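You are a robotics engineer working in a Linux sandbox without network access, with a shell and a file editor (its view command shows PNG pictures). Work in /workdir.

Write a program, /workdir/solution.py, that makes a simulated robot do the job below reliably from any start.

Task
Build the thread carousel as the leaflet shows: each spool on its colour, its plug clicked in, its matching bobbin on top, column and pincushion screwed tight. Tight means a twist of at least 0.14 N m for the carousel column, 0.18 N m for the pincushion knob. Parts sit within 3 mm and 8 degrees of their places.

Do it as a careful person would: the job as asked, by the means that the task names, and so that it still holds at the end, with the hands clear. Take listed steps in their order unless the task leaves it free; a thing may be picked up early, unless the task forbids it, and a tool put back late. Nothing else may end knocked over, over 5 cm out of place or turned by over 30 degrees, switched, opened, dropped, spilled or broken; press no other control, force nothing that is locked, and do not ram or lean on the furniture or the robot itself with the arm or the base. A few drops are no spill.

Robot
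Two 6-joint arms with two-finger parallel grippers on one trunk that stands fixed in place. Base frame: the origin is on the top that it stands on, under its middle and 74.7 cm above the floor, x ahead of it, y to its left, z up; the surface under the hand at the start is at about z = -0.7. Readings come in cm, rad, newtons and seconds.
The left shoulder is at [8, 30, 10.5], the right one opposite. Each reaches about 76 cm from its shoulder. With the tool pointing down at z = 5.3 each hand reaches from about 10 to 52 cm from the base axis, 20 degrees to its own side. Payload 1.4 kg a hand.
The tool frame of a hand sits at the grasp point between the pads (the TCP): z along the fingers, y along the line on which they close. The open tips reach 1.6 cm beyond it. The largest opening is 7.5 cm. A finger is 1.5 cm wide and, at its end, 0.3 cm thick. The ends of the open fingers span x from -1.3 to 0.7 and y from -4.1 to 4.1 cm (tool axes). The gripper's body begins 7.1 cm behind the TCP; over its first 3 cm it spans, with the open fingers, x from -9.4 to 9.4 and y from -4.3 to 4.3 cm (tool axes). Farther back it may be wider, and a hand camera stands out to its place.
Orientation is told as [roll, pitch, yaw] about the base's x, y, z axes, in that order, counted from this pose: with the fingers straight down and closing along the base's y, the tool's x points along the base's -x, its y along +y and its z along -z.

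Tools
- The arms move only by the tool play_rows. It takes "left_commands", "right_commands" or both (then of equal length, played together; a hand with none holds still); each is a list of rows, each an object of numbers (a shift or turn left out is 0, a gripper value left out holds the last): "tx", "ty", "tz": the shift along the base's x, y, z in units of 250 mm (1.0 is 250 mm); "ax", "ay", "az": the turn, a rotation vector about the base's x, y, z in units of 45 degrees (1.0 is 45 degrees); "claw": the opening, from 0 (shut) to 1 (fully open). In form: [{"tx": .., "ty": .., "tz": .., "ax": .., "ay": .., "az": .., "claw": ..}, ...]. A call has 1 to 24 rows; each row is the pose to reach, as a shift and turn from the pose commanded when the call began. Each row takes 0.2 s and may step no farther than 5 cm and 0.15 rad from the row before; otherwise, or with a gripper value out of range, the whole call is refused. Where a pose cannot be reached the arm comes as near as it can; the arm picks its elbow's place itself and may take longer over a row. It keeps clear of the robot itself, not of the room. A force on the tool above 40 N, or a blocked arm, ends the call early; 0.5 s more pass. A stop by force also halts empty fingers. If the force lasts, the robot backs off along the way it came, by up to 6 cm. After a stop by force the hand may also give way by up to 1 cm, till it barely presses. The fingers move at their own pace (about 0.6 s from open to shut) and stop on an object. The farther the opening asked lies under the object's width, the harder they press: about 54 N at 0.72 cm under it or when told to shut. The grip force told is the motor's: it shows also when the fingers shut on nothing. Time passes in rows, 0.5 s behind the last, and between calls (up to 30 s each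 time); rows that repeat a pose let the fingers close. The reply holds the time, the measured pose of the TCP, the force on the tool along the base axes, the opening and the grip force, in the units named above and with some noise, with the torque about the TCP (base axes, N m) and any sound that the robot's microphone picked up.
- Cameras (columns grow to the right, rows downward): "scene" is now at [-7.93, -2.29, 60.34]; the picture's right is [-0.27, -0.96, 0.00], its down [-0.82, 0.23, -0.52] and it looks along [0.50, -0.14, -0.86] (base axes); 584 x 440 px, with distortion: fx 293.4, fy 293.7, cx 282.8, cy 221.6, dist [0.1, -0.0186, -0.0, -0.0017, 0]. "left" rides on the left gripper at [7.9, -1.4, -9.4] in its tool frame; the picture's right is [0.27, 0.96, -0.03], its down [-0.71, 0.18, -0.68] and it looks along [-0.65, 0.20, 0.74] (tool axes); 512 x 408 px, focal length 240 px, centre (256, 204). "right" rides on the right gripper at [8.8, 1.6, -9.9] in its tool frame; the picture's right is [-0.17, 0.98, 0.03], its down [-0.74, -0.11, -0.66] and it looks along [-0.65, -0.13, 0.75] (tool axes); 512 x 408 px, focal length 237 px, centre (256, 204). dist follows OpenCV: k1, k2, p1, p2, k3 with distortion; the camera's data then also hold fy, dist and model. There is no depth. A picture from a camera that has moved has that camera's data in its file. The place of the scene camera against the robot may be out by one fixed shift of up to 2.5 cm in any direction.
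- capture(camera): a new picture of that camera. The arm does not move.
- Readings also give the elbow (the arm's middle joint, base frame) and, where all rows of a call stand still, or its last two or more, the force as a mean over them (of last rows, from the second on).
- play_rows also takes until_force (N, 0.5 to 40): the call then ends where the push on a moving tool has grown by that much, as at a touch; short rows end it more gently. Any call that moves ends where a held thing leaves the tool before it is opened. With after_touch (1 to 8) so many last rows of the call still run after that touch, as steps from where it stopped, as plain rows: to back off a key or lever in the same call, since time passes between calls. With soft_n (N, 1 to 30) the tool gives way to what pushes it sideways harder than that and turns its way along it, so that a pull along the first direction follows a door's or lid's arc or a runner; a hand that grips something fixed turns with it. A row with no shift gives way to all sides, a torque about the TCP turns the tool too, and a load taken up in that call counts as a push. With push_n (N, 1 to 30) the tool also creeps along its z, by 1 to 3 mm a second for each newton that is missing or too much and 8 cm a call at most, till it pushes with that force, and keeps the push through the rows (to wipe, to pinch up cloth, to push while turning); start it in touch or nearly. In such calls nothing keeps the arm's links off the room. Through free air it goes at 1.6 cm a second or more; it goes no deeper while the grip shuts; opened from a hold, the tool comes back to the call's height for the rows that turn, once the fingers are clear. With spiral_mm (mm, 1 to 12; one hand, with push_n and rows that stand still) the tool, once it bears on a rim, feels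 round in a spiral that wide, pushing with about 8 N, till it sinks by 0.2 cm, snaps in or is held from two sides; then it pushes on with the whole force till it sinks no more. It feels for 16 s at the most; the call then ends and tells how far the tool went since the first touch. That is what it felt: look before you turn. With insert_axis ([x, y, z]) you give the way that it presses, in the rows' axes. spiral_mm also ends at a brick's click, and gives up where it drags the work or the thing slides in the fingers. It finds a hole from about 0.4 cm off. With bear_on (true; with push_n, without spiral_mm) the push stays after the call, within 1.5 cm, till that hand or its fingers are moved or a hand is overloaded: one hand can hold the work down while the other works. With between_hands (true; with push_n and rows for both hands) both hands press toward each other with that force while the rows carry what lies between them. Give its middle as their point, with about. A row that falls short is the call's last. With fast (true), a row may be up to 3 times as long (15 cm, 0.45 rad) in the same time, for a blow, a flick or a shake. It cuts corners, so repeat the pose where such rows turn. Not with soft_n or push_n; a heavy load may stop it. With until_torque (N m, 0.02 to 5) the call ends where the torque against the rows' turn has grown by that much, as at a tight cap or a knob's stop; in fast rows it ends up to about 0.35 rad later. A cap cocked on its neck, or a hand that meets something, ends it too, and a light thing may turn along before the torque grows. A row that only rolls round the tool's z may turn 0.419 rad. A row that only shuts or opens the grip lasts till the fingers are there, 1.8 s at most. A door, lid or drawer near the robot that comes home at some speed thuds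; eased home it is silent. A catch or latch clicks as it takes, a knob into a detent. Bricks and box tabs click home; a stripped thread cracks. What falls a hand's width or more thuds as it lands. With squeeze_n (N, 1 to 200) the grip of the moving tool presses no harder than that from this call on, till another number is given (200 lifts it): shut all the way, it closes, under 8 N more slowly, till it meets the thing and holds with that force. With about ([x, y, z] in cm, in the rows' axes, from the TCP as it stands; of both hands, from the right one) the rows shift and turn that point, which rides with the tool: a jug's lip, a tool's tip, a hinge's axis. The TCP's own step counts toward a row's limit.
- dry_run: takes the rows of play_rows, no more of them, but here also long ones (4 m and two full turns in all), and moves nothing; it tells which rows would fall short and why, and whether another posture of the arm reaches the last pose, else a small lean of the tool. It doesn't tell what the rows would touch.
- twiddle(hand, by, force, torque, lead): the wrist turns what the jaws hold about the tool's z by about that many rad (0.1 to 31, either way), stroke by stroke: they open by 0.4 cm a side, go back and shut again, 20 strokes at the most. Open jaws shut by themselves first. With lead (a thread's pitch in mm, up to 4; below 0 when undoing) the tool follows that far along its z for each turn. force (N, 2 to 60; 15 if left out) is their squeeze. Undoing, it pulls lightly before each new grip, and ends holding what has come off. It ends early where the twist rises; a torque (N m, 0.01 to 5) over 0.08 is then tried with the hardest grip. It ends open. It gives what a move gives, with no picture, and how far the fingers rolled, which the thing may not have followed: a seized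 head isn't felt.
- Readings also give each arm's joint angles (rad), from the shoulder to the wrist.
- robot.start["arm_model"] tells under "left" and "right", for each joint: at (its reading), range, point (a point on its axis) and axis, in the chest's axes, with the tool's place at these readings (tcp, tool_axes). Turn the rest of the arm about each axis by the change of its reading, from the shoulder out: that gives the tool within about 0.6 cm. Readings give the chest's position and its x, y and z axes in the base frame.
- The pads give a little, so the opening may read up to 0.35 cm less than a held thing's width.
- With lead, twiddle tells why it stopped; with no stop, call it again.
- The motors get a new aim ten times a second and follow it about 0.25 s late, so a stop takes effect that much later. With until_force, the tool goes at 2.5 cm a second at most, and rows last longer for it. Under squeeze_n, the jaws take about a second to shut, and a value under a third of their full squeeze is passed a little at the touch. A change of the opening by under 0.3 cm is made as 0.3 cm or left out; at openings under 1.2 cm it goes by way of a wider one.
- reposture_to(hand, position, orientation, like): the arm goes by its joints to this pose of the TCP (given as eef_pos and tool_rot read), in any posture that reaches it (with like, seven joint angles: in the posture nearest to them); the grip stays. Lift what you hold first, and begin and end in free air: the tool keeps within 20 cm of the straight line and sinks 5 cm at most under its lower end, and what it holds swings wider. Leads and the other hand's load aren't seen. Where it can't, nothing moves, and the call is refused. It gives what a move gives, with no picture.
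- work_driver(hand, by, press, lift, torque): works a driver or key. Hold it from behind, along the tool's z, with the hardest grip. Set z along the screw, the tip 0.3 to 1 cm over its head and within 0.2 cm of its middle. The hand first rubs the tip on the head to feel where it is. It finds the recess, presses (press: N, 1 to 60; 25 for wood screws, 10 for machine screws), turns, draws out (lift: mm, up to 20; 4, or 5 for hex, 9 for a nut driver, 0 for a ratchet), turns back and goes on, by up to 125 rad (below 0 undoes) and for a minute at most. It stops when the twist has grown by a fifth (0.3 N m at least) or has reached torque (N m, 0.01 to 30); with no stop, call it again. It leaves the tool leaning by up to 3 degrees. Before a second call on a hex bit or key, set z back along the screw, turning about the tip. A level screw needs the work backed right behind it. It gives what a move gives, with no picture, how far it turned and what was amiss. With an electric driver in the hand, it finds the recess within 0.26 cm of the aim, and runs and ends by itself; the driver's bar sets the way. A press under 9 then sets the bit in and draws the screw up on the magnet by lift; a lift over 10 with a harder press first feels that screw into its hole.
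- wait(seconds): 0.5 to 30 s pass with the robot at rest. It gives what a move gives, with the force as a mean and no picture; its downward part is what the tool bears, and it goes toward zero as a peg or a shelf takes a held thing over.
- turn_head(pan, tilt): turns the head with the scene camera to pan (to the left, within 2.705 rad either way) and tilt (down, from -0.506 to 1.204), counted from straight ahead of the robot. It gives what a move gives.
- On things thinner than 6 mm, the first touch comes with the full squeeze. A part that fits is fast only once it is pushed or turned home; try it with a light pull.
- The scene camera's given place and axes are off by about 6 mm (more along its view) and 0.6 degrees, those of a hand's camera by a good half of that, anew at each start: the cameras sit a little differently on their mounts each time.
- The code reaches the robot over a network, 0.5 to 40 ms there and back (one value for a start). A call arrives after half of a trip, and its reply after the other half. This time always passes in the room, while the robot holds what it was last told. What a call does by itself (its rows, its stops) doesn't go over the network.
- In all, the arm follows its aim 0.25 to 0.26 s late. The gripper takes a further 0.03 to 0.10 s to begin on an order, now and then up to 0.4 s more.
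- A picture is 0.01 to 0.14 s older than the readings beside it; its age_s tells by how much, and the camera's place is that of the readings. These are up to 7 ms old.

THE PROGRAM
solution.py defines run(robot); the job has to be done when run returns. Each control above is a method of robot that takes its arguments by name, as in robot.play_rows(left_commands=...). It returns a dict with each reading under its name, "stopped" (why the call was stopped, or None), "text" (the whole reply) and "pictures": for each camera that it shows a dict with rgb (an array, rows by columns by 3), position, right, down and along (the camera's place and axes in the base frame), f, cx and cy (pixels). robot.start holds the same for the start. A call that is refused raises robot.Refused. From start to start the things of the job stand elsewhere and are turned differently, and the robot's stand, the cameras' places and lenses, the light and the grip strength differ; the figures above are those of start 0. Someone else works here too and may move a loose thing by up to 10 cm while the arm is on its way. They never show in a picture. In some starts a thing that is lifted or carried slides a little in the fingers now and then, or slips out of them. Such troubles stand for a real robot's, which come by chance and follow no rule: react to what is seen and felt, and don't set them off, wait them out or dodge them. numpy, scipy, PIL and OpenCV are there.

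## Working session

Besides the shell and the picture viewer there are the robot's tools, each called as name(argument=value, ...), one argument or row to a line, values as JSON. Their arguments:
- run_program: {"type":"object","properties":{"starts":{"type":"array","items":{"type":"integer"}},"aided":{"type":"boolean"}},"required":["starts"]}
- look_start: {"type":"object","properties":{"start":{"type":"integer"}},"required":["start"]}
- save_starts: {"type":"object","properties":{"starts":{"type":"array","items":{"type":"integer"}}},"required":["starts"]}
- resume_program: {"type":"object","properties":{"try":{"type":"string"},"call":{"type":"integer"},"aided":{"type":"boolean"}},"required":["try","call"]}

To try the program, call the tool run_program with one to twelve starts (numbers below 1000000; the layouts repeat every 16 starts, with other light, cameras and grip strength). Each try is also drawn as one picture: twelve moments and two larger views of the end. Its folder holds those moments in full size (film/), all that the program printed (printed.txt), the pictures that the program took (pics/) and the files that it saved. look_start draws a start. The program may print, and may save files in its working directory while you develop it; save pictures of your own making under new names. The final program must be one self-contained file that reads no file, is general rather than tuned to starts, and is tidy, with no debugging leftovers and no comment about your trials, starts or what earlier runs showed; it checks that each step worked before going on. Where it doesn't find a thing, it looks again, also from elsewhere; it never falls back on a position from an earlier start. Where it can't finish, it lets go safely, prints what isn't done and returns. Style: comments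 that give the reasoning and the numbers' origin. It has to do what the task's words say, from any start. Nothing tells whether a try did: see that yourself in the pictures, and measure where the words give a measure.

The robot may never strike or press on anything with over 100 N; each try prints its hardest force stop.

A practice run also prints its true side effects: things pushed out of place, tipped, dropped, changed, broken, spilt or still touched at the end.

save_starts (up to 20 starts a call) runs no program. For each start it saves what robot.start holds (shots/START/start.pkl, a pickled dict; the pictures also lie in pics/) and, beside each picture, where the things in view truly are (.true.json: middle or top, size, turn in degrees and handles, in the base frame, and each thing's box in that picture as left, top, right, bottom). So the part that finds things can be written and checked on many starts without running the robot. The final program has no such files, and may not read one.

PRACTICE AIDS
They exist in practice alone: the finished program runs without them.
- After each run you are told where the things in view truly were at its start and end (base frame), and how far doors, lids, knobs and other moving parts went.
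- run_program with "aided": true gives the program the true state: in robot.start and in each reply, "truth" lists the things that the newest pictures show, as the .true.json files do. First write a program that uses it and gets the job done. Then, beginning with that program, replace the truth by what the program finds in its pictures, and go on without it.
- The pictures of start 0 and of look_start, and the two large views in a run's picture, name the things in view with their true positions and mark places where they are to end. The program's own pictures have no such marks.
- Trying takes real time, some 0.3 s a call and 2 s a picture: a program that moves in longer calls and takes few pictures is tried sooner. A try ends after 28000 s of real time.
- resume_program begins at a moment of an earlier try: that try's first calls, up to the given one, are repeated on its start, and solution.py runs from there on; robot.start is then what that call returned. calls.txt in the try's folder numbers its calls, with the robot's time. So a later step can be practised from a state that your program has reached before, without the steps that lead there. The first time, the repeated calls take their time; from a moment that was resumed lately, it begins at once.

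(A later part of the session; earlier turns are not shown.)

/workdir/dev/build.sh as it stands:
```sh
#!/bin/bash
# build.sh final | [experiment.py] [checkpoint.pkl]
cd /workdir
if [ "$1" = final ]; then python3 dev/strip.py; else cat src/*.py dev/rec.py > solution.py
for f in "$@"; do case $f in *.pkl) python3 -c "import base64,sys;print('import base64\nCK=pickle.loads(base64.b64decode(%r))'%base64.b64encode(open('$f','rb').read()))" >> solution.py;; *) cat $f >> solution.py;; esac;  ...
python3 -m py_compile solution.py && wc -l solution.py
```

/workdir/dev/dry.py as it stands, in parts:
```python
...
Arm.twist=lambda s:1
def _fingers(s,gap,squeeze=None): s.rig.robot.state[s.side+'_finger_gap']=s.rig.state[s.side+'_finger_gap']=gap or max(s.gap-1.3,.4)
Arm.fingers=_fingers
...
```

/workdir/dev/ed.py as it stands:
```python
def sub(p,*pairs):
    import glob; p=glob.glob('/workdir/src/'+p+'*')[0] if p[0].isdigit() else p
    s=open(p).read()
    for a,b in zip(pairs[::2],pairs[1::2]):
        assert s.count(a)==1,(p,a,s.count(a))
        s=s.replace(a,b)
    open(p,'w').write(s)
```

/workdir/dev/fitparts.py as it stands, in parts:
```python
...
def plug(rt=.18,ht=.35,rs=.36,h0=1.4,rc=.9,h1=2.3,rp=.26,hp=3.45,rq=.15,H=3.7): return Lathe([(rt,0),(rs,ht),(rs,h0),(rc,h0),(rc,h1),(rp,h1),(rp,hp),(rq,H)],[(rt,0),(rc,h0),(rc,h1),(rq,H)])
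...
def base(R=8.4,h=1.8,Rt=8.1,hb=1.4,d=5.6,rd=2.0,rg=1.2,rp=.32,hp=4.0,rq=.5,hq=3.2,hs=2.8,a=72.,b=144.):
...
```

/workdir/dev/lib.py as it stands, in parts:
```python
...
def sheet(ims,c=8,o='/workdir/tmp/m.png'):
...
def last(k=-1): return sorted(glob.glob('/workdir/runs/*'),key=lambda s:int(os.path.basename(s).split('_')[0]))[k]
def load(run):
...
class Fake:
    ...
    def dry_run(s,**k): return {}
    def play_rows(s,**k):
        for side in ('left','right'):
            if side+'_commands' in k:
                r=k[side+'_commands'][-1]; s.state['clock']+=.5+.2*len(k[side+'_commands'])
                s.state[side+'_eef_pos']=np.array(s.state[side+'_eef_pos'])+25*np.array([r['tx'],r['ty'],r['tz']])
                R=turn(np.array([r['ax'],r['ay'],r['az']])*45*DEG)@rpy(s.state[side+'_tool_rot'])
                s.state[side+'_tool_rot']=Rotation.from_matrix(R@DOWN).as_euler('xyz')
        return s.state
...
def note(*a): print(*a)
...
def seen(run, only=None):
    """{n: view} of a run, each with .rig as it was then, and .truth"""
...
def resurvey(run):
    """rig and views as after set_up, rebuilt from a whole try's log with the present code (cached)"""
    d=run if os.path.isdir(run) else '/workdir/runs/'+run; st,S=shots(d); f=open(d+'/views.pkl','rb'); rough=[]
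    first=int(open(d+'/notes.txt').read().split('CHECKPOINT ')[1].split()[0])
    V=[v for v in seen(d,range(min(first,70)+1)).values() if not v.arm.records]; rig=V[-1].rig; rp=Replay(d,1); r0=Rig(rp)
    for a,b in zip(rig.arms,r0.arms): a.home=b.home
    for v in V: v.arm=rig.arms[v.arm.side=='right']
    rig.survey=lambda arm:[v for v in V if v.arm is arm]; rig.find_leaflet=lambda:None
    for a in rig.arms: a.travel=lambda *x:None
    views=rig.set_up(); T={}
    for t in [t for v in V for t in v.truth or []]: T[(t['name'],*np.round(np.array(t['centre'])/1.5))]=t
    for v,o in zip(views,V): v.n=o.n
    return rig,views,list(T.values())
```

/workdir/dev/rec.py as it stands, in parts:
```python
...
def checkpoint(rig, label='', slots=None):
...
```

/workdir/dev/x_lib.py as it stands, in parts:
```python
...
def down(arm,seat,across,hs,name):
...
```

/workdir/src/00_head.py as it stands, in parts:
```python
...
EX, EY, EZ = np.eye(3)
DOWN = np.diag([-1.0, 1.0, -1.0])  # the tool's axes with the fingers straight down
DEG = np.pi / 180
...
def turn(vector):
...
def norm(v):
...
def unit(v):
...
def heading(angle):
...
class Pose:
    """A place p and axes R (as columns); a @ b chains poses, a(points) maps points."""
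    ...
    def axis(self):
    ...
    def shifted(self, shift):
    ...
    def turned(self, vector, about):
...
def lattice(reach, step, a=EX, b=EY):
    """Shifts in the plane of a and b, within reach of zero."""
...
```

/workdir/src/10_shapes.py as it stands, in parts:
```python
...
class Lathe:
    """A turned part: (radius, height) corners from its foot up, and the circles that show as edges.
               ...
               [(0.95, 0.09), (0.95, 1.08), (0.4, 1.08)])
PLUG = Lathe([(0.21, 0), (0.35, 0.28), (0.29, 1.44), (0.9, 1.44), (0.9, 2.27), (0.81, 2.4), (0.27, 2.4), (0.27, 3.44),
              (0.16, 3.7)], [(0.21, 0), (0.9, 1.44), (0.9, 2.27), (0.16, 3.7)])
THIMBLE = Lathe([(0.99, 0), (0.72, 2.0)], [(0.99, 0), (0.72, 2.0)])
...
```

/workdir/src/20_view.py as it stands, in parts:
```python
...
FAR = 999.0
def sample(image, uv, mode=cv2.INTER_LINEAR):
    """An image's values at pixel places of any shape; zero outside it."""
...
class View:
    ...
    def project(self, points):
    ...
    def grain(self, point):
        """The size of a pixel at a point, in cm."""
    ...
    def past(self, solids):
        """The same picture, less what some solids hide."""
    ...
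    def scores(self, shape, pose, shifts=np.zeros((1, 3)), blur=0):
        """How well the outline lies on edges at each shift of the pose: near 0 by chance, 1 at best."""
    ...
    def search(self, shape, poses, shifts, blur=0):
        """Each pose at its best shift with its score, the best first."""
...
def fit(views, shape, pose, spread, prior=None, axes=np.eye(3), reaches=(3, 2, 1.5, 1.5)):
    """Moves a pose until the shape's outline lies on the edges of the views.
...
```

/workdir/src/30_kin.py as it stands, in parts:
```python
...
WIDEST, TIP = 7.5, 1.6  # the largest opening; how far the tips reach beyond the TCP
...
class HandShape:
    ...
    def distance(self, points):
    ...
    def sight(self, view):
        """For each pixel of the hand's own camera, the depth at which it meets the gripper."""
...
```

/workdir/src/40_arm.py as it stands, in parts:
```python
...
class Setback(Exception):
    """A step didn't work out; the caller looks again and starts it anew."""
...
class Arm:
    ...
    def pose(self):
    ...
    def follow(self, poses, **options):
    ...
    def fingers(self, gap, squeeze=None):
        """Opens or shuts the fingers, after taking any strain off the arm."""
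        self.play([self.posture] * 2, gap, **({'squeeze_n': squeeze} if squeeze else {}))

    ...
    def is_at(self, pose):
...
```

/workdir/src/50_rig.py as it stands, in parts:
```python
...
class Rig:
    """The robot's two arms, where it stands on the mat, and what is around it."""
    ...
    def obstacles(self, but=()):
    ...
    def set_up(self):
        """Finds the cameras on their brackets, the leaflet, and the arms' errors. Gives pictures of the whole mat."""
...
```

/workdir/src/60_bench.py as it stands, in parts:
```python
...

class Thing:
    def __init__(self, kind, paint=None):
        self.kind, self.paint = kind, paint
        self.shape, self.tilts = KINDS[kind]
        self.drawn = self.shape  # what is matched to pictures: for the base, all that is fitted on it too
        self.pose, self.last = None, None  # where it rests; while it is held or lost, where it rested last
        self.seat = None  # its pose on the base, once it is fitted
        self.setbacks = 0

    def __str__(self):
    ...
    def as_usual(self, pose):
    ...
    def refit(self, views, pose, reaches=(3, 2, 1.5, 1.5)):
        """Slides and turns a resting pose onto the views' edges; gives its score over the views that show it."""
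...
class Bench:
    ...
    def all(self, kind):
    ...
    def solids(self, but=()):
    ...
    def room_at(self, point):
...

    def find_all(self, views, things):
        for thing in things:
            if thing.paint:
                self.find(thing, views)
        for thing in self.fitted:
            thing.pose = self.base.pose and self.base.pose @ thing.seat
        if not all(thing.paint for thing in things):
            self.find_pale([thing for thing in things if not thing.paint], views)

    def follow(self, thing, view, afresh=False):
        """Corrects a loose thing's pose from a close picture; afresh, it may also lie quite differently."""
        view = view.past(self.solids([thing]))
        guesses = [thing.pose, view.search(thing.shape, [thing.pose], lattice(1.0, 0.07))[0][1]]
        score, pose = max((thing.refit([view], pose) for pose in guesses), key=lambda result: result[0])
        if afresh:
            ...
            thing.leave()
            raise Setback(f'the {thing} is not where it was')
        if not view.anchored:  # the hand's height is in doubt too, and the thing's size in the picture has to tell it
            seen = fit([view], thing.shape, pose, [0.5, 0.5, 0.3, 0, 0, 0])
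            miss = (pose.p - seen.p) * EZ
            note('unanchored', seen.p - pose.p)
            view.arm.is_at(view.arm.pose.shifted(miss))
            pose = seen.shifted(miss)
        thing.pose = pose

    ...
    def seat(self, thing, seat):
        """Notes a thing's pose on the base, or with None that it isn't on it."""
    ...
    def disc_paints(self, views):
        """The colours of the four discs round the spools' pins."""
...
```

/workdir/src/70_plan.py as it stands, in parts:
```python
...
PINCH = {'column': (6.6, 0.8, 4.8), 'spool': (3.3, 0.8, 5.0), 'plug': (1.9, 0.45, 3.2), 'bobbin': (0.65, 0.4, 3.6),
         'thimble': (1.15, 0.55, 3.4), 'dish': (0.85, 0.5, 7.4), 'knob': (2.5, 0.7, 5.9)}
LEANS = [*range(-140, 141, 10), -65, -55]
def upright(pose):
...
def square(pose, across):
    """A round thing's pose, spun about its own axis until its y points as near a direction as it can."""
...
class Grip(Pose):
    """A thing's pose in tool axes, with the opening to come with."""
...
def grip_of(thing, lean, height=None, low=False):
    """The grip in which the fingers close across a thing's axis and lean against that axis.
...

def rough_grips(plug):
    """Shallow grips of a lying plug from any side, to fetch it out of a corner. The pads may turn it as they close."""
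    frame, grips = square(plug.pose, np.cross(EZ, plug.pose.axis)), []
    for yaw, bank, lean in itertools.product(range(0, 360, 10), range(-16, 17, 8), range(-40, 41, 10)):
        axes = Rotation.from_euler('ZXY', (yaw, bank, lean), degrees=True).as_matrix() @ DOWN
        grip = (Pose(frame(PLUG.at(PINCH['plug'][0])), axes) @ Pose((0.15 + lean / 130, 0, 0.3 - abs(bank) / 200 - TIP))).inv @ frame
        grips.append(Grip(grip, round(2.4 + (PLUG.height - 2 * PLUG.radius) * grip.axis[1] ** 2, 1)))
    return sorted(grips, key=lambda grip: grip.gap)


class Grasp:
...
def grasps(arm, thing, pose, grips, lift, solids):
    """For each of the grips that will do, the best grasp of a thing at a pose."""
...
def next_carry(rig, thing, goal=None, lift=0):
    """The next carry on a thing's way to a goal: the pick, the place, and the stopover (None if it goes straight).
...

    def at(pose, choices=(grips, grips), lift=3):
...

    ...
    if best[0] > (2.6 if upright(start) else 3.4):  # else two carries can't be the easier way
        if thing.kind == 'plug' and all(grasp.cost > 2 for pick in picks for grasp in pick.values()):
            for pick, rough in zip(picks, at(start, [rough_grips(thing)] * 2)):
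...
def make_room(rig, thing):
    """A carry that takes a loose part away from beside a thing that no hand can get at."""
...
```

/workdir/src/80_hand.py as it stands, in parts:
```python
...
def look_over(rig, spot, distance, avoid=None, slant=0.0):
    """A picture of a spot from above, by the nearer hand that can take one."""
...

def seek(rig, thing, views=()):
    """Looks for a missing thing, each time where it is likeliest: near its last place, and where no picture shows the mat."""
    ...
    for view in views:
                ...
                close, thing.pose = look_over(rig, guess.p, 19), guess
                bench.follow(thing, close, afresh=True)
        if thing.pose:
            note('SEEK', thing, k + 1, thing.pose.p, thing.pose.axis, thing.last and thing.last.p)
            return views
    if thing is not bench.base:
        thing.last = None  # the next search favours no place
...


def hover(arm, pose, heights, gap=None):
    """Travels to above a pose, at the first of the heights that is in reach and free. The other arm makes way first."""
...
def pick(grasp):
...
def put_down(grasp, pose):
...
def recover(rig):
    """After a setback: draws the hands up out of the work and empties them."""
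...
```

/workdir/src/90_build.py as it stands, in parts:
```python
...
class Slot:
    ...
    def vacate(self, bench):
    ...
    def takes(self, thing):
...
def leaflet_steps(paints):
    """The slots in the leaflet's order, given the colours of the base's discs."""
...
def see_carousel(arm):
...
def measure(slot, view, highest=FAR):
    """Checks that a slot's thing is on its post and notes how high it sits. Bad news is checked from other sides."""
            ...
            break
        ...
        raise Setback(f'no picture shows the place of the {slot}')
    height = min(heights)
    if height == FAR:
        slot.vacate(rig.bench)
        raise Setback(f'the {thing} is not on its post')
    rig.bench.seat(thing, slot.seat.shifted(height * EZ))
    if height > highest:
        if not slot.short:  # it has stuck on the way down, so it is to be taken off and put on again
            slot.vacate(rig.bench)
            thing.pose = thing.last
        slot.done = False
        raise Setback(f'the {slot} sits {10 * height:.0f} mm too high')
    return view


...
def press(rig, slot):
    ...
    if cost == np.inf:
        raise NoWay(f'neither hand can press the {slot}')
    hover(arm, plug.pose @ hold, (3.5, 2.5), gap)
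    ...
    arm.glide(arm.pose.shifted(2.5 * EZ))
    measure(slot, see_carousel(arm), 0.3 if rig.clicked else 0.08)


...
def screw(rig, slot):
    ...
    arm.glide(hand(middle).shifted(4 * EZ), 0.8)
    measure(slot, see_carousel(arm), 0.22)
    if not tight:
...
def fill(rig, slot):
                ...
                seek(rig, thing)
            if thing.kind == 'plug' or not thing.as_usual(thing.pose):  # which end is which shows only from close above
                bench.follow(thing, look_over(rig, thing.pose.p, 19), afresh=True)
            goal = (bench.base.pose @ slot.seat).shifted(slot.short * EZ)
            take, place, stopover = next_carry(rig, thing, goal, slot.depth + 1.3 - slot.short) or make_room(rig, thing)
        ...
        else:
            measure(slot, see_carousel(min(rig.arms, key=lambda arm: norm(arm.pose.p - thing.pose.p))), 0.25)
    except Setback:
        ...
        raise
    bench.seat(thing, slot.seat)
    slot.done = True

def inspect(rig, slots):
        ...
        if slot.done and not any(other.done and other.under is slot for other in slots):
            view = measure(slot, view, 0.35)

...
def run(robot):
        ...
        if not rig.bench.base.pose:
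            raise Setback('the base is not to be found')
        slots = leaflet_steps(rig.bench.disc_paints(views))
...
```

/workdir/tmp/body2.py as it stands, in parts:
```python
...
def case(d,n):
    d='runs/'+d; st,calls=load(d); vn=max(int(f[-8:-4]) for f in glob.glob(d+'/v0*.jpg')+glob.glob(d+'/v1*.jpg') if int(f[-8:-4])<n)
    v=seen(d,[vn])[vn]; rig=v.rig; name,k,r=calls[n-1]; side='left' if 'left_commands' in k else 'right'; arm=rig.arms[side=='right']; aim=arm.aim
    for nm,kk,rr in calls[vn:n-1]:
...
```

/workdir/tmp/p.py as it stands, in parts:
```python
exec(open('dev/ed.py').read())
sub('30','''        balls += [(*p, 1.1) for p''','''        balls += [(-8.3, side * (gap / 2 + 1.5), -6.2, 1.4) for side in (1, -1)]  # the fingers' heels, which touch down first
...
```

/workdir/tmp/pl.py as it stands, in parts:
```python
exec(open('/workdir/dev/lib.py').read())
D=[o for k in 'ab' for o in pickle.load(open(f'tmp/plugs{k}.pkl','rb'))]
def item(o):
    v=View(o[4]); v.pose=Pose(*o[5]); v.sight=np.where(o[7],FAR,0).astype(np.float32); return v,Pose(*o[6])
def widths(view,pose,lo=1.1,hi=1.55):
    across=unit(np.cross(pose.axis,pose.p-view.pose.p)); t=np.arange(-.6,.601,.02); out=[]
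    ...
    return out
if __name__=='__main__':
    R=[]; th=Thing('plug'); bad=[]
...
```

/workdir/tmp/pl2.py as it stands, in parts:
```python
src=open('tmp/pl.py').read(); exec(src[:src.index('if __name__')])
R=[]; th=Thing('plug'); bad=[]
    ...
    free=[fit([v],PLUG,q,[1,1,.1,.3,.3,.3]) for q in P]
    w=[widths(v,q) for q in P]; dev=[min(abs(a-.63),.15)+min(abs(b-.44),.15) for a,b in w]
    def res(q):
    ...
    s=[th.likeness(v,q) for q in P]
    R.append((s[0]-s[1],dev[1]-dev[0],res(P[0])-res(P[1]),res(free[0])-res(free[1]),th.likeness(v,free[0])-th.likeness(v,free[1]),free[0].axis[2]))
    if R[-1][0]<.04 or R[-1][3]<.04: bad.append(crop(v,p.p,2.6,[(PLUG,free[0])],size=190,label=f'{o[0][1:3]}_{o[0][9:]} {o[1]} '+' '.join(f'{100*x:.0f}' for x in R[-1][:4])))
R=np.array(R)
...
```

View /workdir/tmp/m.png

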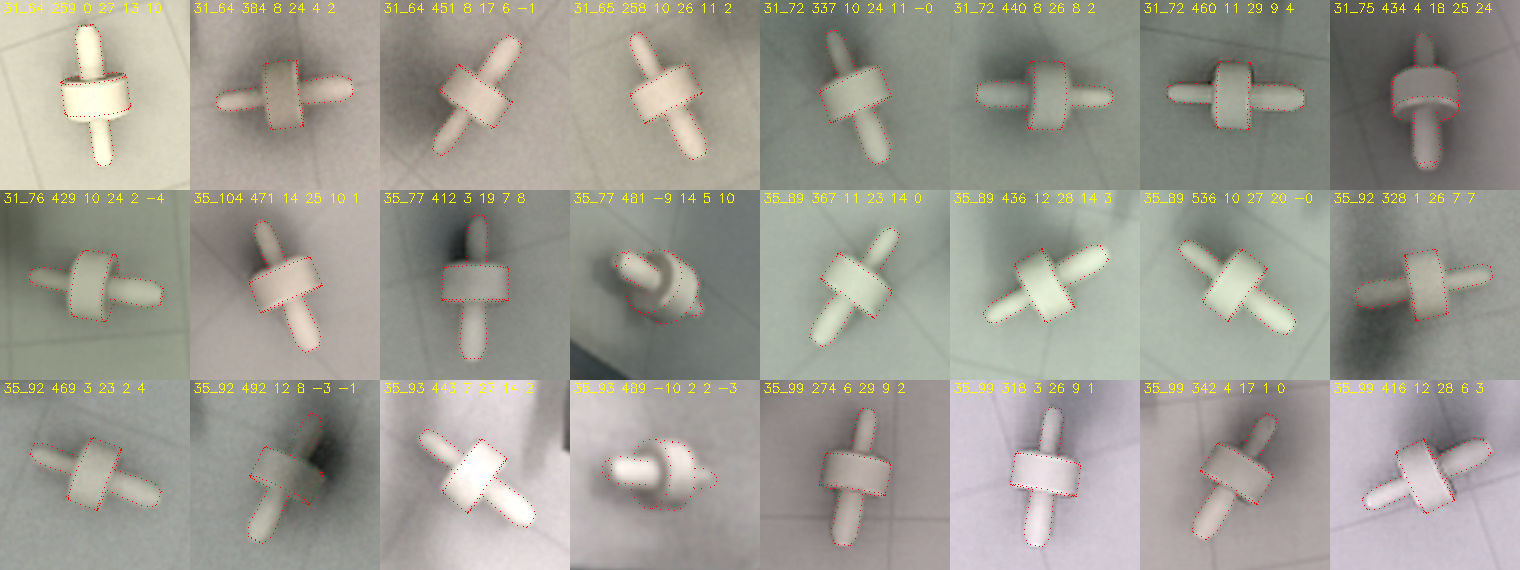

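```bash
cd /workdir && cat > tmp/pl3.py <<'EOF'
src=open('tmp/pl.py').read(); exec(src[:src.index('if __name__')])
z=np.arange(-2.2,2.2,.01); t=np.arange(-1.2,1.2,.01); S=0; n=0
for o in D:
    if not o[2] or o[3]: continue
    v,p=item(o)
    if abs(unit(p.p-v.pose.p)@p.axis)>.1: continue
    across=unit(np.cross(p.axis,p.p-v.pose.p)); im=sample(v.rgb.astype(np.float32),v.project(p(np.outer(z,EZ))[None]+t[:,None,None]*across),cv2.INTER_CUBIC)
    im=cv2.GaussianBlur(np.log(im.clip(1)+6),(0,0),2); g=np.sqrt((np.array(np.gradient(im,axis=(0,1)))**2).sum((0,3))); S=S+np.tanh(g/np.percentile(g,97)); n+=1
S=S+S[::-1]; print(n)
for zz in np.arange(-1.8,1.9,.1):
    c=S[120:,int(round((zz+2.2)/.01))].copy(); c[:8]=0; print(f'{zz+1.85:.2f}:{c.argmax()*.01+.005:.2f}',end=' ')
c=S[115:125].mean(0); print('\nends',z[c[:100].argmax()]+1.85,z[300+c[300:].argmax()]+1.85); c=S[170:190].mean(0); print('collar',z[c[:220].argmax()]+1.85,z[220+c[220:].argmax()]+1.85)
im=cv2.cvtColor(cv2.resize((255*S/S.max()).astype(np.uint8),None,fx=2,fy=2),cv2.COLOR_GRAY2BGR)
cv2.polylines(im,[np.round((PLUG.profile[:,::-1]+[2.2,1.2])*200).astype(np.int32)],False,(0,0,255)); cv2.imwrite('tmp/m.png',im)
EOF
python3 tmp/pl3.py
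```

```text
136
0.05:0.21 0.15:0.27 0.25:0.32 0.35:0.34 0.45:0.35 0.55:0.35 0.65:0.35 0.75:0.35 0.85:0.35 0.95:0.35 1.05:0.35 1.15:0.34 1.25:0.34 1.35:0.38 1.45:0.40 1.55:0.85 1.65:0.85 1.75:0.86 1.85:0.86 1.95:0.85 2.05:0.85 2.15:0.85 2.25:0.84 2.35:0.71 2.45:0.30 2.55:0.24 2.65:0.24 2.75:0.24 2.85:0.24 2.95:0.24 3.05:0.24 3.15:0.24 3.25:0.24 3.35:0.24 3.45:0.23 3.55:0.20 3.65:0.14 
ends -0.0400000000000067 3.6999999999999136
collar 1.3999999999999626 2.3999999999999413
```

View /workdir/tmp/m.png

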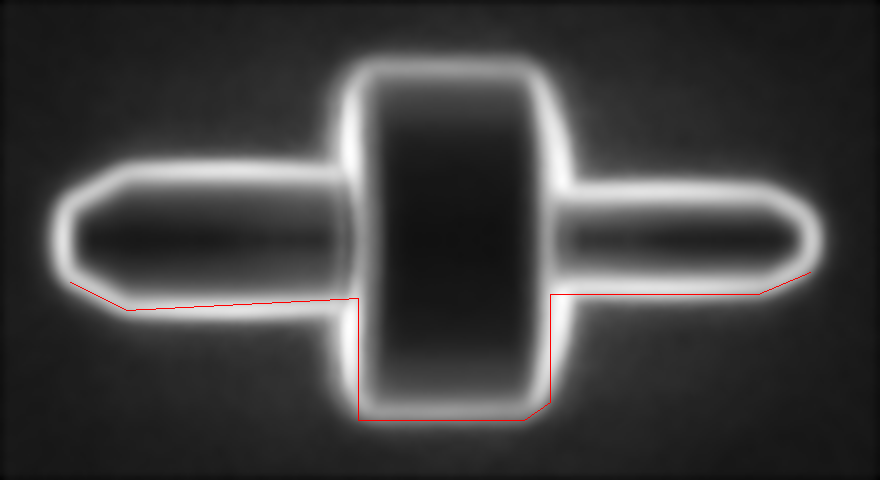

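```bash
cd /workdir && cat > tmp/p1.py <<'EOF'
exec(open('dev/ed.py').read())
sub('10','''PLUG = Lathe([(0.21, 0), (0.35, 0.28), (0.29, 1.44), (0.9, 1.44), (0.9, 2.27), (0.81, 2.4), (0.27, 2.4), (0.27, 3.44),
              (0.16, 3.7)], [(0.21, 0), (0.9, 1.44), (0.9, 2.27), (0.16, 3.7)])''',
'''PLUG = Lathe([(0.2, 0), (0.34, 0.28), (0.34, 1.44), (0.88, 1.44), (0.88, 2.27), (0.8, 2.4), (0.24, 2.4), (0.24, 3.48),
              (0.14, 3.7)], [(0.2, 0), (0.88, 1.44), (0.88, 2.27), (0.14, 3.7)])''')
EOF
python3 tmp/p1.py; sed -i 's/lo=1.1,hi=1.55/lo=.9,hi=1.45/' tmp/pl.py; sed -i 's/abs(a-.63)/abs(a-.65)/; s/abs(b-.44)/abs(b-.45)/; s/free\[0\].axis\[2\]))/*w[0],dev[1]-dev[0]+s[0]-s[1]))/; s/R\[-1\]\[3\]<.04/R[-1][1]<.1/' tmp/pl2.py; python3 tmp/pl2.py
```

```text
[-0.16 -0.08 -0.03  0.03  0.07  0.13  0.18  0.24] 5 2.6124269688390003
[-0.1   0.01  0.02  0.1   0.19  0.26  0.28  0.3 ] 1 4.588113439396878
[-0.03 -0.03 -0.02  0.02  0.06  0.17  0.26  0.35] 4 2.3179645206318176
[-0.06 -0.04 -0.02  0.01  0.05  0.14  0.23  0.3 ] 7 2.0157102668774862
[-0.17 -0.09 -0.03  0.02  0.05  0.11  0.16  0.24] 6 2.2738161203956504
[0.55 0.55 0.55 0.57 0.59 0.64 0.68 0.85] 0 17.256166119924973
[0.39 0.4  0.4  0.4  0.41 0.44 0.49 1.  ] 0 8.540407800004957
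[-0.08 -0.06  0.01  0.15  0.28  0.39  0.44  0.48] 3 4.227444277895057
```

```bash
cd /workdir && cat > tmp/p1.py <<'EOF'
exec(open('dev/ed.py').read())
sub('60','''class Thing:
''','''def ends_misfit(view, pose):
    """How far a plug's two ends in a picture are from the widths that its stem and its pin show there (cm, up to 0.3)."""
    steps = np.arange(-0.6, 0.61, 0.02)
    across, misfit = np.outer(steps, unit(np.cross(pose.axis, pose.p - view.pose.p))), 0
    for end, width in ((-1, 0.65), (1, 0.45)):
        cuts = view.project(pose(np.outer(end * np.linspace(0.9, 1.45, 7), EZ))[:, None] + across)
        edge = norm(np.gradient(sample(view.image, cuts, cv2.INTER_CUBIC).mean(0), axis=0)) ** 6 + 1e-12
        left, right = (np.average(steps[side], weights=edge[side]) for side in (steps < -0.14, steps > 0.14))
        misfit += min(abs(right - left - width), 0.15)
    return misfit


class Thing:
''')
sub('80','''def seek(rig, thing, views=()):''','''def look_closely(rig, thing):
    """Sees from close above how a thing lies. A plug's ends differ by 2 mm only, so it is looked at until they are told apart."""
    view, lead = look_over(rig, thing.pose.p, 19), 0
    rig.bench.follow(thing, view, afresh=True)
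    for looks_left in (3, 2, 1, 0) if thing.kind == 'plug' else ():
        ways = [thing.refit([view], thing.pose.turned(angle * EZ, thing.pose.p)) for angle in (0, np.pi)]
        lead += np.subtract(*(score - ends_misfit(view, pose) for score, pose in ways))
        note('ends' if lead > .25 else 'ENDS', lead)
        thing.pose, lead = ways[int(lead < 0)][1], abs(lead)
        if lead > 0.25 or not looks_left:  # one clear picture gives 0.4
            break
        view = look_over(rig, thing.pose.p, 18, unit(thing.pose.p - view.pose.p))


def seek(rig, thing, views=()):''')
sub('90','''            if thing.kind == 'plug' or not thing.as_usual(thing.pose):  # which end is which shows only from close above
                bench.follow(thing, look_over(rig, thing.pose.p, 19), afresh=True)
''','''            if thing.kind == 'plug' or thing.last or not thing.as_usual(thing.pose):
                look_closely(rig, thing)
''')
sub('70','''def rough_grips(plug):
    """Shallow grips of a lying plug from any side, to fetch it out of a corner. The pads may turn it as they close."""
    frame, grips = square(plug.pose, np.cross(EZ, plug.pose.axis)), []
    for yaw, bank, lean in itertools.product(range(0, 360, 10), range(-16, 17, 8), range(-40, 41, 10)):
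        axes = Rotation.from_euler('ZXY', (yaw, bank, lean), degrees=True).as_matrix() @ DOWN
        grip = (Pose(frame(PLUG.at(PINCH['plug'][0])), axes) @ Pose((0.15 + lean / 130, 0, 0.3 - abs(bank) / 200 - TIP))).inv @ frame
        grips.append(Grip(grip, round(2.4 + (PLUG.height - 2 * PLUG.radius) * grip.axis[1] ** 2, 1)))
    return sorted(grips, key=lambda grip: grip.gap)
''','''def rough_grips(thing):
    """Shallow, narrow grips of a lying thing, to fetch it out of a corner.

    The column is taken anywhere along it, the short things from any side; the pads may turn those as they close.
    """
    shape, frame, grips = thing.shape, square(thing.pose, np.cross(EZ, thing.pose.axis)), []
    usual, back, _ = PINCH[thing.kind]
    heights, step = ((2.4, 4.6, usual, 8.3), 180) if thing.kind == 'column' else ([usual], 10)
    yaws = np.arctan2(frame.axis[1], frame.axis[0]) / DEG + np.arange(0, 360, step)
    for height, yaw, bank, lean in itertools.product(heights, yaws, range(-16, 17, 8), range(-40, 41, 10)):
        pinch = Pose(frame(shape.at(height)), Rotation.from_euler('ZXY', (yaw, bank, lean), degrees=True).as_matrix() @ DOWN)
        grip = (pinch @ Pose((0.15 + lean / 130, 0, back - 0.15 - abs(bank) / 200 - TIP))).inv @ frame
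        grips.append(Grip(grip, round(0.65 + np.interp(grip.axis[1] ** 2, (0, 1), (2 * shape.radius, shape.height)), 1)))
    return sorted(grips, key=lambda grip: grip.gap)
''',
"if thing.kind == 'plug' and all(grasp.cost > 2","if not upright(start) and all(grasp.cost > 2")
sub('dev/s',"'pale','painted','join')","'pale','painted','join','ends')")
EOF
python3 tmp/p1.py; cat > tmp/t.py <<'EOF'
exec(open('dev/lib.py').read())
V=seen('runs/037_start102',[341,364,436,470])
for n,v in V.items():
    rig=v.rig; slots=leaflet_steps(rig.extra[0]); slot=[s for s in slots if str(s)=='yellow plug'][0]
    t=max((t for t in rig.bench.all('plug') if t.pose and not t.seat),key=lambda t:unit(t.pose.p-v.pose.p)@v.pose.axis)
    goal=(rig.bench.base.pose@slot.seat).shifted(slot.short*EZ); solids=rig.obstacles([t]); L=[l for l in LEANS if abs(l)>=20]; G=[grip_of(t,l) for l in L]
    print(n,t.pose.p,t.pose.axis,goal.p,rig.stand.p,rig.arms[0].residue.p)
    for a in rig.arms:
        print('  ',a.side,'pick',{L[G.index(g)]:round(x.cost,1) for g,x in grasps(a,t,t.pose,G,3,solids).items()},'place',{L[G.index(g)]:round(x.cost,1) for g,x in grasps(a,t,goal,G,slot.depth+1.3-slot.short,solids).items()})
EOF
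python3 tmp/t.py | sed 's/np.float64//g; s/[()]//g'
```

```text
341 [17.1   3.86  0.85] [ 0.06  0.99 -0.1 ] [42.86  7.86  7.36] [ 2.33 -1.17  0.24] [ 0.1  -0.1  -0.07]
   left pick {60: 1.0, 70: 0.7, 80: 0.5, 90: 0.4, 100: 0.4, 110: 0.6, 120: 1.2} place {-70: 5.8, -40: 1.2, -30: 1.0, -20: 0.7, 20: 1.1, 30: 1.1, 40: 1.3, 50: 2.0}
   right pick {-130: 0.6, -120: 0.5, -110: 0.4, -100: 1.8} place {-70: 5.0, -40: 1.3, -30: 1.0, 40: 1.8, 50: 1.5}
364 [23.8  10.02  0.85] [-0.89 -0.44 -0.1 ] [42.86  7.86  7.36] [ 2.33 -1.17  0.24] [0.07 0.   0.01]
   left pick {-110: 1.0, -100: 0.8, -90: 0.7, -80: 0.6, -70: 0.7, -60: 2.0, 60: 1.2, 70: 0.7, 80: 0.6, 90: 0.6, 100: 0.7, 110: 1.3, -65: 0.9} place {-70: 5.8, -40: 1.2, -30: 1.0, -20: 0.7, 20: 1.1, 30: 1.1, 40: 1.3, 50: 2.0}
   right pick {60: 1.6} place {-70: 5.0, -40: 1.3, -30: 1.0, 40: 1.8, 50: 1.5}
436 [17.53  7.09  0.85] [-0.08 -0.99 -0.1 ] [42.86  7.86  7.36] [ 2.33 -1.17  0.24] [ 0.14 -0.1  -0.06]
   left pick {-130: 0.8, -120: 0.6, -110: 0.4, -100: 0.4, -90: 0.5, -80: 0.6, -70: 1.0, -65: 1.8} place {-70: 5.8, -40: 1.2, -30: 1.0, -20: 0.7, 20: 1.1, 30: 1.1, 40: 1.3, 50: 1.9}
   right pick {60: 0.7, 70: 0.5, 80: 0.7} place {-70: 5.0, -40: 1.3, -30: 1.0, 40: 1.8, 50: 1.5}
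470 [26.47 -0.67  0.85] [-0.83  0.54 -0.1 ] [42.87  7.83  7.36] [ 2.33 -1.17  0.24] [ 0.06  0.15 -0.04]
   left pick {60: 0.7, 70: 0.5, 80: 0.4, 90: 0.4, 100: 0.5, 110: 1.0} place {-70: 5.8, -60: 3.4, -50: 1.9, -40: 1.2, -30: 1.0, -20: 0.7, 20: 1.1, 30: 1.1, 40: 1.2, 50: 1.9, 60: 2.2, -65: 4.5, -55: 2.5}
   right pick {-130: 1.3, -120: 0.8, -110: 0.7, -100: 0.7, -90: 0.6, -80: 0.7, -70: 1.1, 60: 1.5, 70: 0.9, 80: 0.7, 90: 0.7, 100: 0.6, 110: 0.7, 120: 0.9} place {-70: 5.0, -60: 3.1, -50: 2.0, -40: 1.3, -30: 1.0, 40: 1.8, 50: 1.5, 60: 1.6, -65: 4.1, -55: 2.5}
```

```bash
cd /workdir && cat > tmp/t.py <<'EOF'
exec(open('dev/lib.py').read())
V=seen('runs/037_start102',[436,470])
for n,v in V.items():
    rig=v.rig
    print(n,[(str(t),t.pose and t.pose.p.round(2).tolist()) for t in rig.bench.things if t.seat or t.kind=='plug'])
    slots=leaflet_steps(rig.extra[0]); slot=[s for s in slots if str(s)=='yellow plug'][0]
    t=max((t for t in rig.bench.all('plug') if t.pose and not t.seat),key=lambda t:unit(t.pose.p-v.pose.p)@v.pose.axis)
    goal=(rig.bench.base.pose@slot.seat).shifted(slot.short*EZ); solids=rig.obstacles([t]); a=rig.arms[1]; g=grip_of(t,60)
    h=square(goal,EY)@g.inv; b=a.shape(g.gap).balls
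    print(sorted((round(float((s.distance(h(b[:,:3]))-b[:,3]).min()),3),s.pose.p.round(2).tolist(),s.half.round(2).tolist()) for s in solids)[:3])
EOF
python3 tmp/t.py | sed 's/np.float64//g; s/[()]//g'
```

```text
436 ['column', [39.69, 12.47, 7.12], 'red spool', [36.28, 8.02, 4.25], 'yellow spool', [42.86, 7.86, 4.34], 'green spool', [45.06, 14.06, 4.28], 'blue spool', [39.83, 18.07, 4.3], 'plug', [36.28, 8.02, 6.95], 'plug', None, 'plug', [17.53, 7.09, 0.85], 'plug', [26.45, -0.7, 0.85]]
[-0.187, [67.75, 10.06, 10.58], [4.1, 21.1, 16.0], 0.034, [42.86, 7.86, 4.34], [1.65, 2.25], 2.054, [39.69, 12.47, 6.4], [1.6, 4.4]]
470 ['column', [39.7, 12.44, 7.12], 'red spool', [36.29, 8.0, 4.25], 'yellow spool', [42.87, 7.83, 4.28], 'green spool', [45.07, 14.03, 4.31], 'blue spool', [39.84, 18.04, 4.29], 'plug', [36.29, 8.0, 6.99], 'plug', None, 'plug', [17.68, 7.21, 0.94], 'plug', [26.47, -0.67, 0.85]]
[-0.192, [67.75, 10.06, 10.58], [4.1, 21.1, 16.0], 0.047, [42.87, 7.83, 4.28], [1.65, 2.25], 2.053, [39.7, 12.44, 6.4], [1.6, 4.4]]
```

```bash
cd /workdir && cat > tmp/p1.py <<'EOF'
exec(open('dev/ed.py').read())
sub('90','''    height = min(heights)
    if height == FAR:
        slot.vacate(rig.bench)
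        raise Setback(f'the {thing} is not on its post')
    rig.bench.seat(thing, slot.seat.shifted(height * EZ))
    if height > highest:
        if not slot.short:  # it has stuck on the way down, so it is to be taken off and put on again
            slot.vacate(rig.bench)
            thing.pose = thing.last
        slot.done = False
        raise Setback(f'the {slot} sits {10 * height:.0f} mm too high')
    return view
''','''    if min(heights) == FAR:
        slot.vacate(rig.bench)
        raise Setback(f'the {thing} is not on its post')
    rig.bench.seat(thing, slot.seat.shifted(min(heights) * EZ))
    return view


def confirm(slot, view, highest):
    """Checks that a slot's thing is all the way down."""
    bench, thing = view.arm.rig.bench, slot.thing
    view, height = measure(slot, view, highest), slot.height
    if height > highest:
        if not slot.short:  # it has stuck on the way, so it is to be taken off and put on again
            slot.vacate(bench)
            thing.pose = thing.last
        slot.done = False
        raise Setback(f'the {slot} sits {10 * height:.0f} mm too high')
    bench.seat(thing, slot.seat)
    return view
''',
"measure(slot, see_carousel(arm), 0.3 if","confirm(slot, see_carousel(arm), 0.3 if",
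"measure(slot, see_carousel(arm), 0.22)","confirm(slot, see_carousel(arm), 0.22)",
"measure(slot, see_carousel(min(","confirm(slot, see_carousel(min(",
"view = measure(slot, view, 0.35)","view = confirm(slot, view, 0.35)",
'''    bench.seat(thing, slot.seat)
    slot.done = True''','''    slot.done = True''')
EOF
python3 tmp/p1.py; cat > tmp/t.py <<'EOF'
exec(open('dev/lib.py').read())
import re
for d in sorted(glob.glob('runs/0[23]*')):
    if not os.path.exists(d+'/notes.txt'): continue
    for m in re.finditer(r'\[(\d+) \d+s\] SETBACK the (.*) slipped',open(d+'/notes.txt').read()):
        st,calls=load(d); n=int(m[1]); side='left' if 'left_commands' in calls[n-1][1] else 'right'
        P=[(k,r) for nm,k,r in calls[:n] if nm=='play_rows'][-6:]; g=max(i for i,(k,r) in enumerate(P) if 'squeeze_n' in k or i==0)
        print(d[5:],m[2],[(round(r['clock']-P[g][1]['clock'],1),np.subtract(r[side+'_eef_pos'],P[g][1][side+'_eef_pos']).round().astype(int).tolist(),r[side+'_finger_gap']) for k,r in P[g:]],'t',round(P[-1][1]['clock']))
V=seen('runs/037_start91',[217,230]); ims=[cv2.resize(cv2.imread(f'runs/037_start91/v{n:04d}.jpg'),None,fx=.6,fy=.6,interpolation=cv2.INTER_AREA) for n in V]
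sheet(ims,2)
EOF
python3 tmp/t.py;  W=130 dev/n 037_start102 'carousel|sighted|reply|height' | awk -F'[][ ]' '$2>=790 && $2<=815'; W=130 dev/n 037_start91 'carousel|sighted|reply|height' | awk -F'[][ ]' '$2>=214 && $2<=240'
```

```text
028_start21 column [(0.0, [0, 0, 0], 2.4), (1.6, [0, 0, 3], 0.0)] t 106
031_start77 column [(0.0, [0, 0, 0], 2.37), (1.1, [0, 0, 3], 2.5), (2.1, [0, 0, 3], 0.0)] t 83
033_start77 column [(0.0, [0, 0, 0], 2.39), (1.1, [0, 0, 3], 2.39), (3.2, [2, 11, 6], 0.0)] t 133
033_start80 column [(0.0, [0, 0, 0], 2.38), (1.1, [0, 0, 3], 2.38), (2.7, [-2, 6, 11], 0.0)] t 89
035_start77 column [(0.0, [0, 0, 0], 2.37), (1.7, [0, 0, 3], 0.0)] t 112
037_start102 dish [(0.0, [0, 0, 0], 5.67), (1.2, [0, 0, 3], 5.67), (3.2, [10, 3, 12], 0.0)] t 1236
037_start114 column [(0.0, [0, 0, 0], 2.8), (1.1, [0, 0, 2], 2.8), (3.1, [4, -1, 9], 0.0)] t 112
037_start95 column [(0.0, [0, 0, 0], 2.43), (0.9, [0, 0, 3], 2.43), (3.6, [-1, 5, 4], 0.0)] t 86
[792 1206s] grip dish .64 .64 [-.01 .01 -.01] [-.49 -.11 .09] 5.7
[793 1209s] settle 0 [.06 -.11 -.05] [.1, -.4, -1.4]
[796 1213s] plan dish .939 left .443 .496 -20.0 .0 None
[802 1221s] follow dish .812 [-.05 .11 -.] .0 True
[804 1225s] settle 0 [-.06 .12 -.05] [.7, -.7, .5]
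[805 1228s] settle 1 [.02 .07 -.04] [-2.2, 3.2, -1.3]
[806 1228s] follow dish .822 [-.01 -.01 -.] .001 True
[808 1231s] settle 0 [-.01 -.06 -.01] [.1, .9, -1.0]
[808 1231s] at grasp [.04 .04 -.03]
[809 1232s] gap 5.67 58.2
[813 1236s] SETBACK the dish slipped out of the fingers
[214 383s] CHECKPOINT 214 blue spool
[214 383s] plan blue spool 4.742 right 2.608 1.984 -50.0 .0 [40.87 -15.6 2.25]
[217 394s] follow blue spool .111 [.72 -.63 .] .0 False
[217 394s] SETBACK the blue spool is not where it was
[222 400s] CHECKPOINT 222 blue spool
[226 407s] painted blue spool .89
[226 407s] SEEK blue spool 1 [63.47 -43.76 2.25] [-. -. 1.] [63.48 -43.77 2.25]
[226 407s] plan blue spool 4.937 right 2.911 1.977 -50.0 .0 [13.06 3.15 2.25]
[230 419s] follow blue spool .777 [.29 .41 .] .012 False
[230 419s] unanchored [-.17 -.03 .09]
[232 423s] settle 0 [-.09 -.09 .06] [-2.2, 1.2, -1.8]
[233 423s] follow blue spool .657 [-.08 -.39 -.] .005 True
[235 426s] settle 0 [-.03 .01 -.06] [-1.4, .4, .9]
[235 426s] at grasp [-.06 -.02 -.02]
[236 427s] gap 3.18 54.2
```

View /workdir/tmp/m.png

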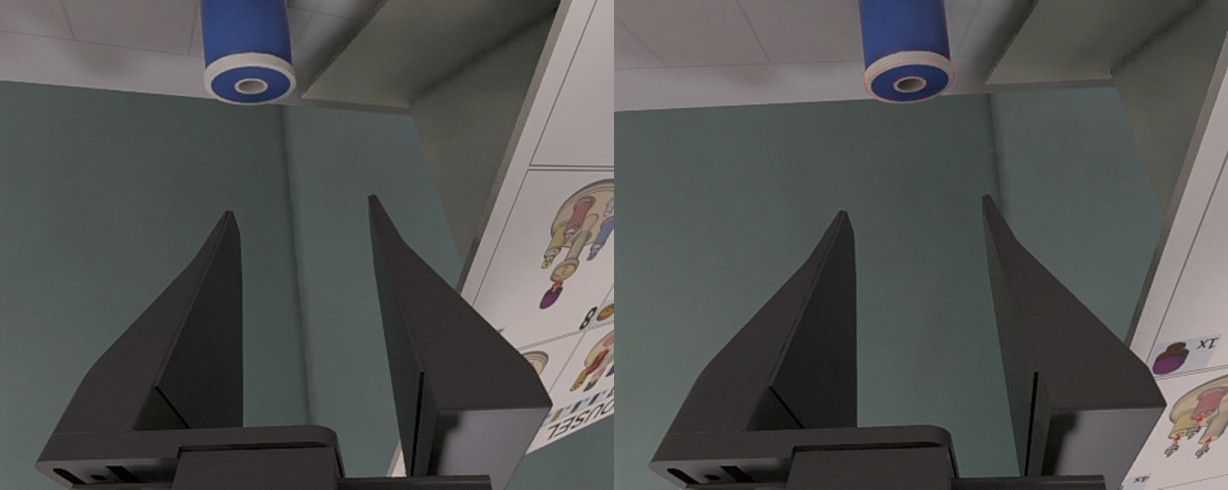

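```bash
cd /workdir && cat > tmp/p1.py <<'EOF'
exec(open('dev/ed.py').read())
sub('60','''        if not view.anchored:  # the hand's height is in doubt too, and the thing's size in the picture has to tell it
            seen = fit([view], thing.shape, pose, [0.5, 0.5, 0.3, 0, 0, 0])
            miss = (pose.p - seen.p) * EZ
            note('unanchored', seen.p - pose.p)
            view.arm.is_at(view.arm.pose.shifted(miss))
            pose = seen.shifted(miss)
''','',
'''        guesses = [thing.pose, view.search(thing.shape, [thing.pose], lattice(1.0, 0.07))[0][1]]
''','''        if not view.anchored:  # then the hand's place is the less certain one
            guess = view.search(thing.shape, [thing.pose], lattice(1.8, 0.08, *view.pose.R.T[:2]), blur=1)[0][1]
            seen = fit([view], thing.shape, guess, [0.5, 0.5, 0.5, 0, 0, 0], reaches=(5, 3, 2, 1.5, 1.5))
            note('unanchored', view.scores(thing.shape, seen)[0], seen.p - thing.pose.p)
            if view.scores(thing.shape, seen)[0] > 0.45:
                view.pose = view.pose.shifted(thing.pose.p - seen.p)
                view.arm.is_at(view.pose @ view.arm.camera.inv)
        guesses = [thing.pose, view.search(thing.shape, [thing.pose], lattice(1.0, 0.07))[0][1]]
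''',
'''    def find_all(self, views, things):''','''    def find_perched(self, thing, views, spot, reach):
        """Looks round a spot for a thing that rests on something else, at any slant. The first picture gives the line
        that it is on, the others its height."""
        shape, first = thing.shape, views[0].past(self.solids([self.base]))
        first.sight[first.sight < FAR] = 0
        step = max(shape.height / 22, shape.radius / 11, 0.15)
        blur = int(0.7 * step / first.grain(spot))
        poses = [Pose((*spot[:2], 3), turn(yaw * EZ) @ turn(tilt * EY)) for tilt in np.linspace(0, np.pi, 11)
                 for yaw in np.linspace(0, 2 * np.pi, int(30 * np.sin(tilt)) + 1, endpoint=False)]
        best = (0.5, None)
        for _, pose in first.search(shape, poses, lattice(reach, step), blur)[:16]:
            ray = pose.p - first.pose.p
            shifts = np.outer(np.arange(-2.5, 5, step / 2), ray / ray[2])
            pose = pose.shifted(shifts[sum(view.scores(shape, pose, shifts, blur) for view in views).argmax()])
            pose = fit(views, shape, pose, [1, 1, 1, 0.3, 0.3, 0.3], reaches=(8, 6, 4, 3, 2, 1.5, 1.5))
            score = np.mean([view.scores(shape, pose)[0] for view in views])
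            note('perch', score, pose.p, pose.axis, self.room_at(pose.p))
            if score > best[0] and self.room_at(pose.p) > 0.3 and pose.p[2] > 0.3:
                best = (score, pose)
        note('PERCHED', thing, best[0], best[1] and np.r_[best[1].p, best[1].axis])
        thing.pose = best[1]

    def find_all(self, views, things):''')
sub('80','''def look_closely(rig, thing):''','''def look_about(rig, spot, distance):
    """Three pictures of a spot: from above and from two sides."""
    views = [look_over(rig, spot, distance)]
    for _ in range(2):
        views.append(look_over(rig, spot, distance, unit(spot - views[-1].pose.p), slant=0.5))
    return views


def look_closely(rig, thing):''',
'''                bench.follow(thing, close, afresh=True)
''','''                bench.follow(thing, close, afresh=True)
            if k in (1, 9) and thing.last and not thing.pose and thing is not bench.base:
                spot = thing.last.p if k == 1 else bench.base.pose.p
                bench.find_perched(thing, look_about(rig, spot, 27), spot, 12)
''')
sub('dev/s',"'join','ends')","'join','ends','perch')")
EOF
python3 tmp/p1.py; cat > tmp/e.py <<'EOF'
def experiment(robot):
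    rig = Rig(robot); views = rig.set_up(); B = rig.bench; B.find_all(views, B.things)
    for thing in B.things:
        if not thing.pose:
            with contextlib.suppress(Setback): views = seek(rig, thing, views)
    rng = np.random.default_rng(int(abs(B.base.pose.p[0]) * 1000)); slots = leaflet_steps(B.disc_paints(views))
    def fetch(thing, slot):
        upset = False
        for _ in range(8):
            try:
                if upset: recover(rig)
                checkpoint(rig, thing, slots)
                if not thing.pose: seek(rig, thing)
                look_closely(rig, thing)
                goal = (B.base.pose @ slot.seat).shifted(slot.short * EZ)
                take, place, stop = next_carry(rig, thing, goal, slot.depth + 1.3 - slot.short) or make_room(rig, thing)
                pick(take); upset = False
                if not stop: return take.arm
                put_down(place, stop)
            except Setback as e:
                note('SETBACK', e); upset = True; thing.setbacks += 1
                if 'not to be found' in str(e) or 'neither hand' in str(e): return
    for kind in ['column'] * 4 + list(rng.permutation(['spool', 'plug', 'bobbin', 'thimble', 'knob', 'dish']))[:4]:
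        thing = B.all(kind)[0]; slot = next(s for s in slots if s.takes(thing))
        arm = next((a for a in rig.arms if a.held is thing), None)
        if not arm:
            with contextlib.suppress(Setback): recover(rig)
            if getattr(thing, 'stuck', 0): continue
            arm = fetch(thing, slot)
        if not arm: continue
        r = rng.uniform(3, 10) if kind == 'column' else rng.uniform(5, 16)
        spot = B.base.pose.p + r * heading(np.array(rng.uniform(0, 7))) + 9 * EZ
        try: hover(arm, arm.pose.shifted(spot - (arm.pose @ arm.grip).p), (0, 2, 4))
        except Setback as e: note('NOHOVER', e)
        thing.last = Pose((*arm.pose.p[:2], thing.last.p[2]), thing.last.R); arm.held = None; arm.fingers(7.5); thing.setbacks += 1
        note('DROP', thing, r)
        with contextlib.suppress(Setback): look_over(rig, thing.last.p, 29)
        T = [t for t in REC.truth if t['name'].endswith(kind)]
        T = T and min(T, key=lambda t: norm(rig.stand(t['centre']) - thing.last.p))
        note('LIES', T and (rig.stand(T['centre']), T['tilt'], round(norm((rig.stand(T['centre']) - B.base.pose.p)[:2]), 1)))
        thing.stuck = not fetch(thing, slot); note('STUCK' if thing.stuck else 'FETCHED', thing)
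EOF
dev/build.sh tmp/e.py
```

```text
2434 solution.py
```

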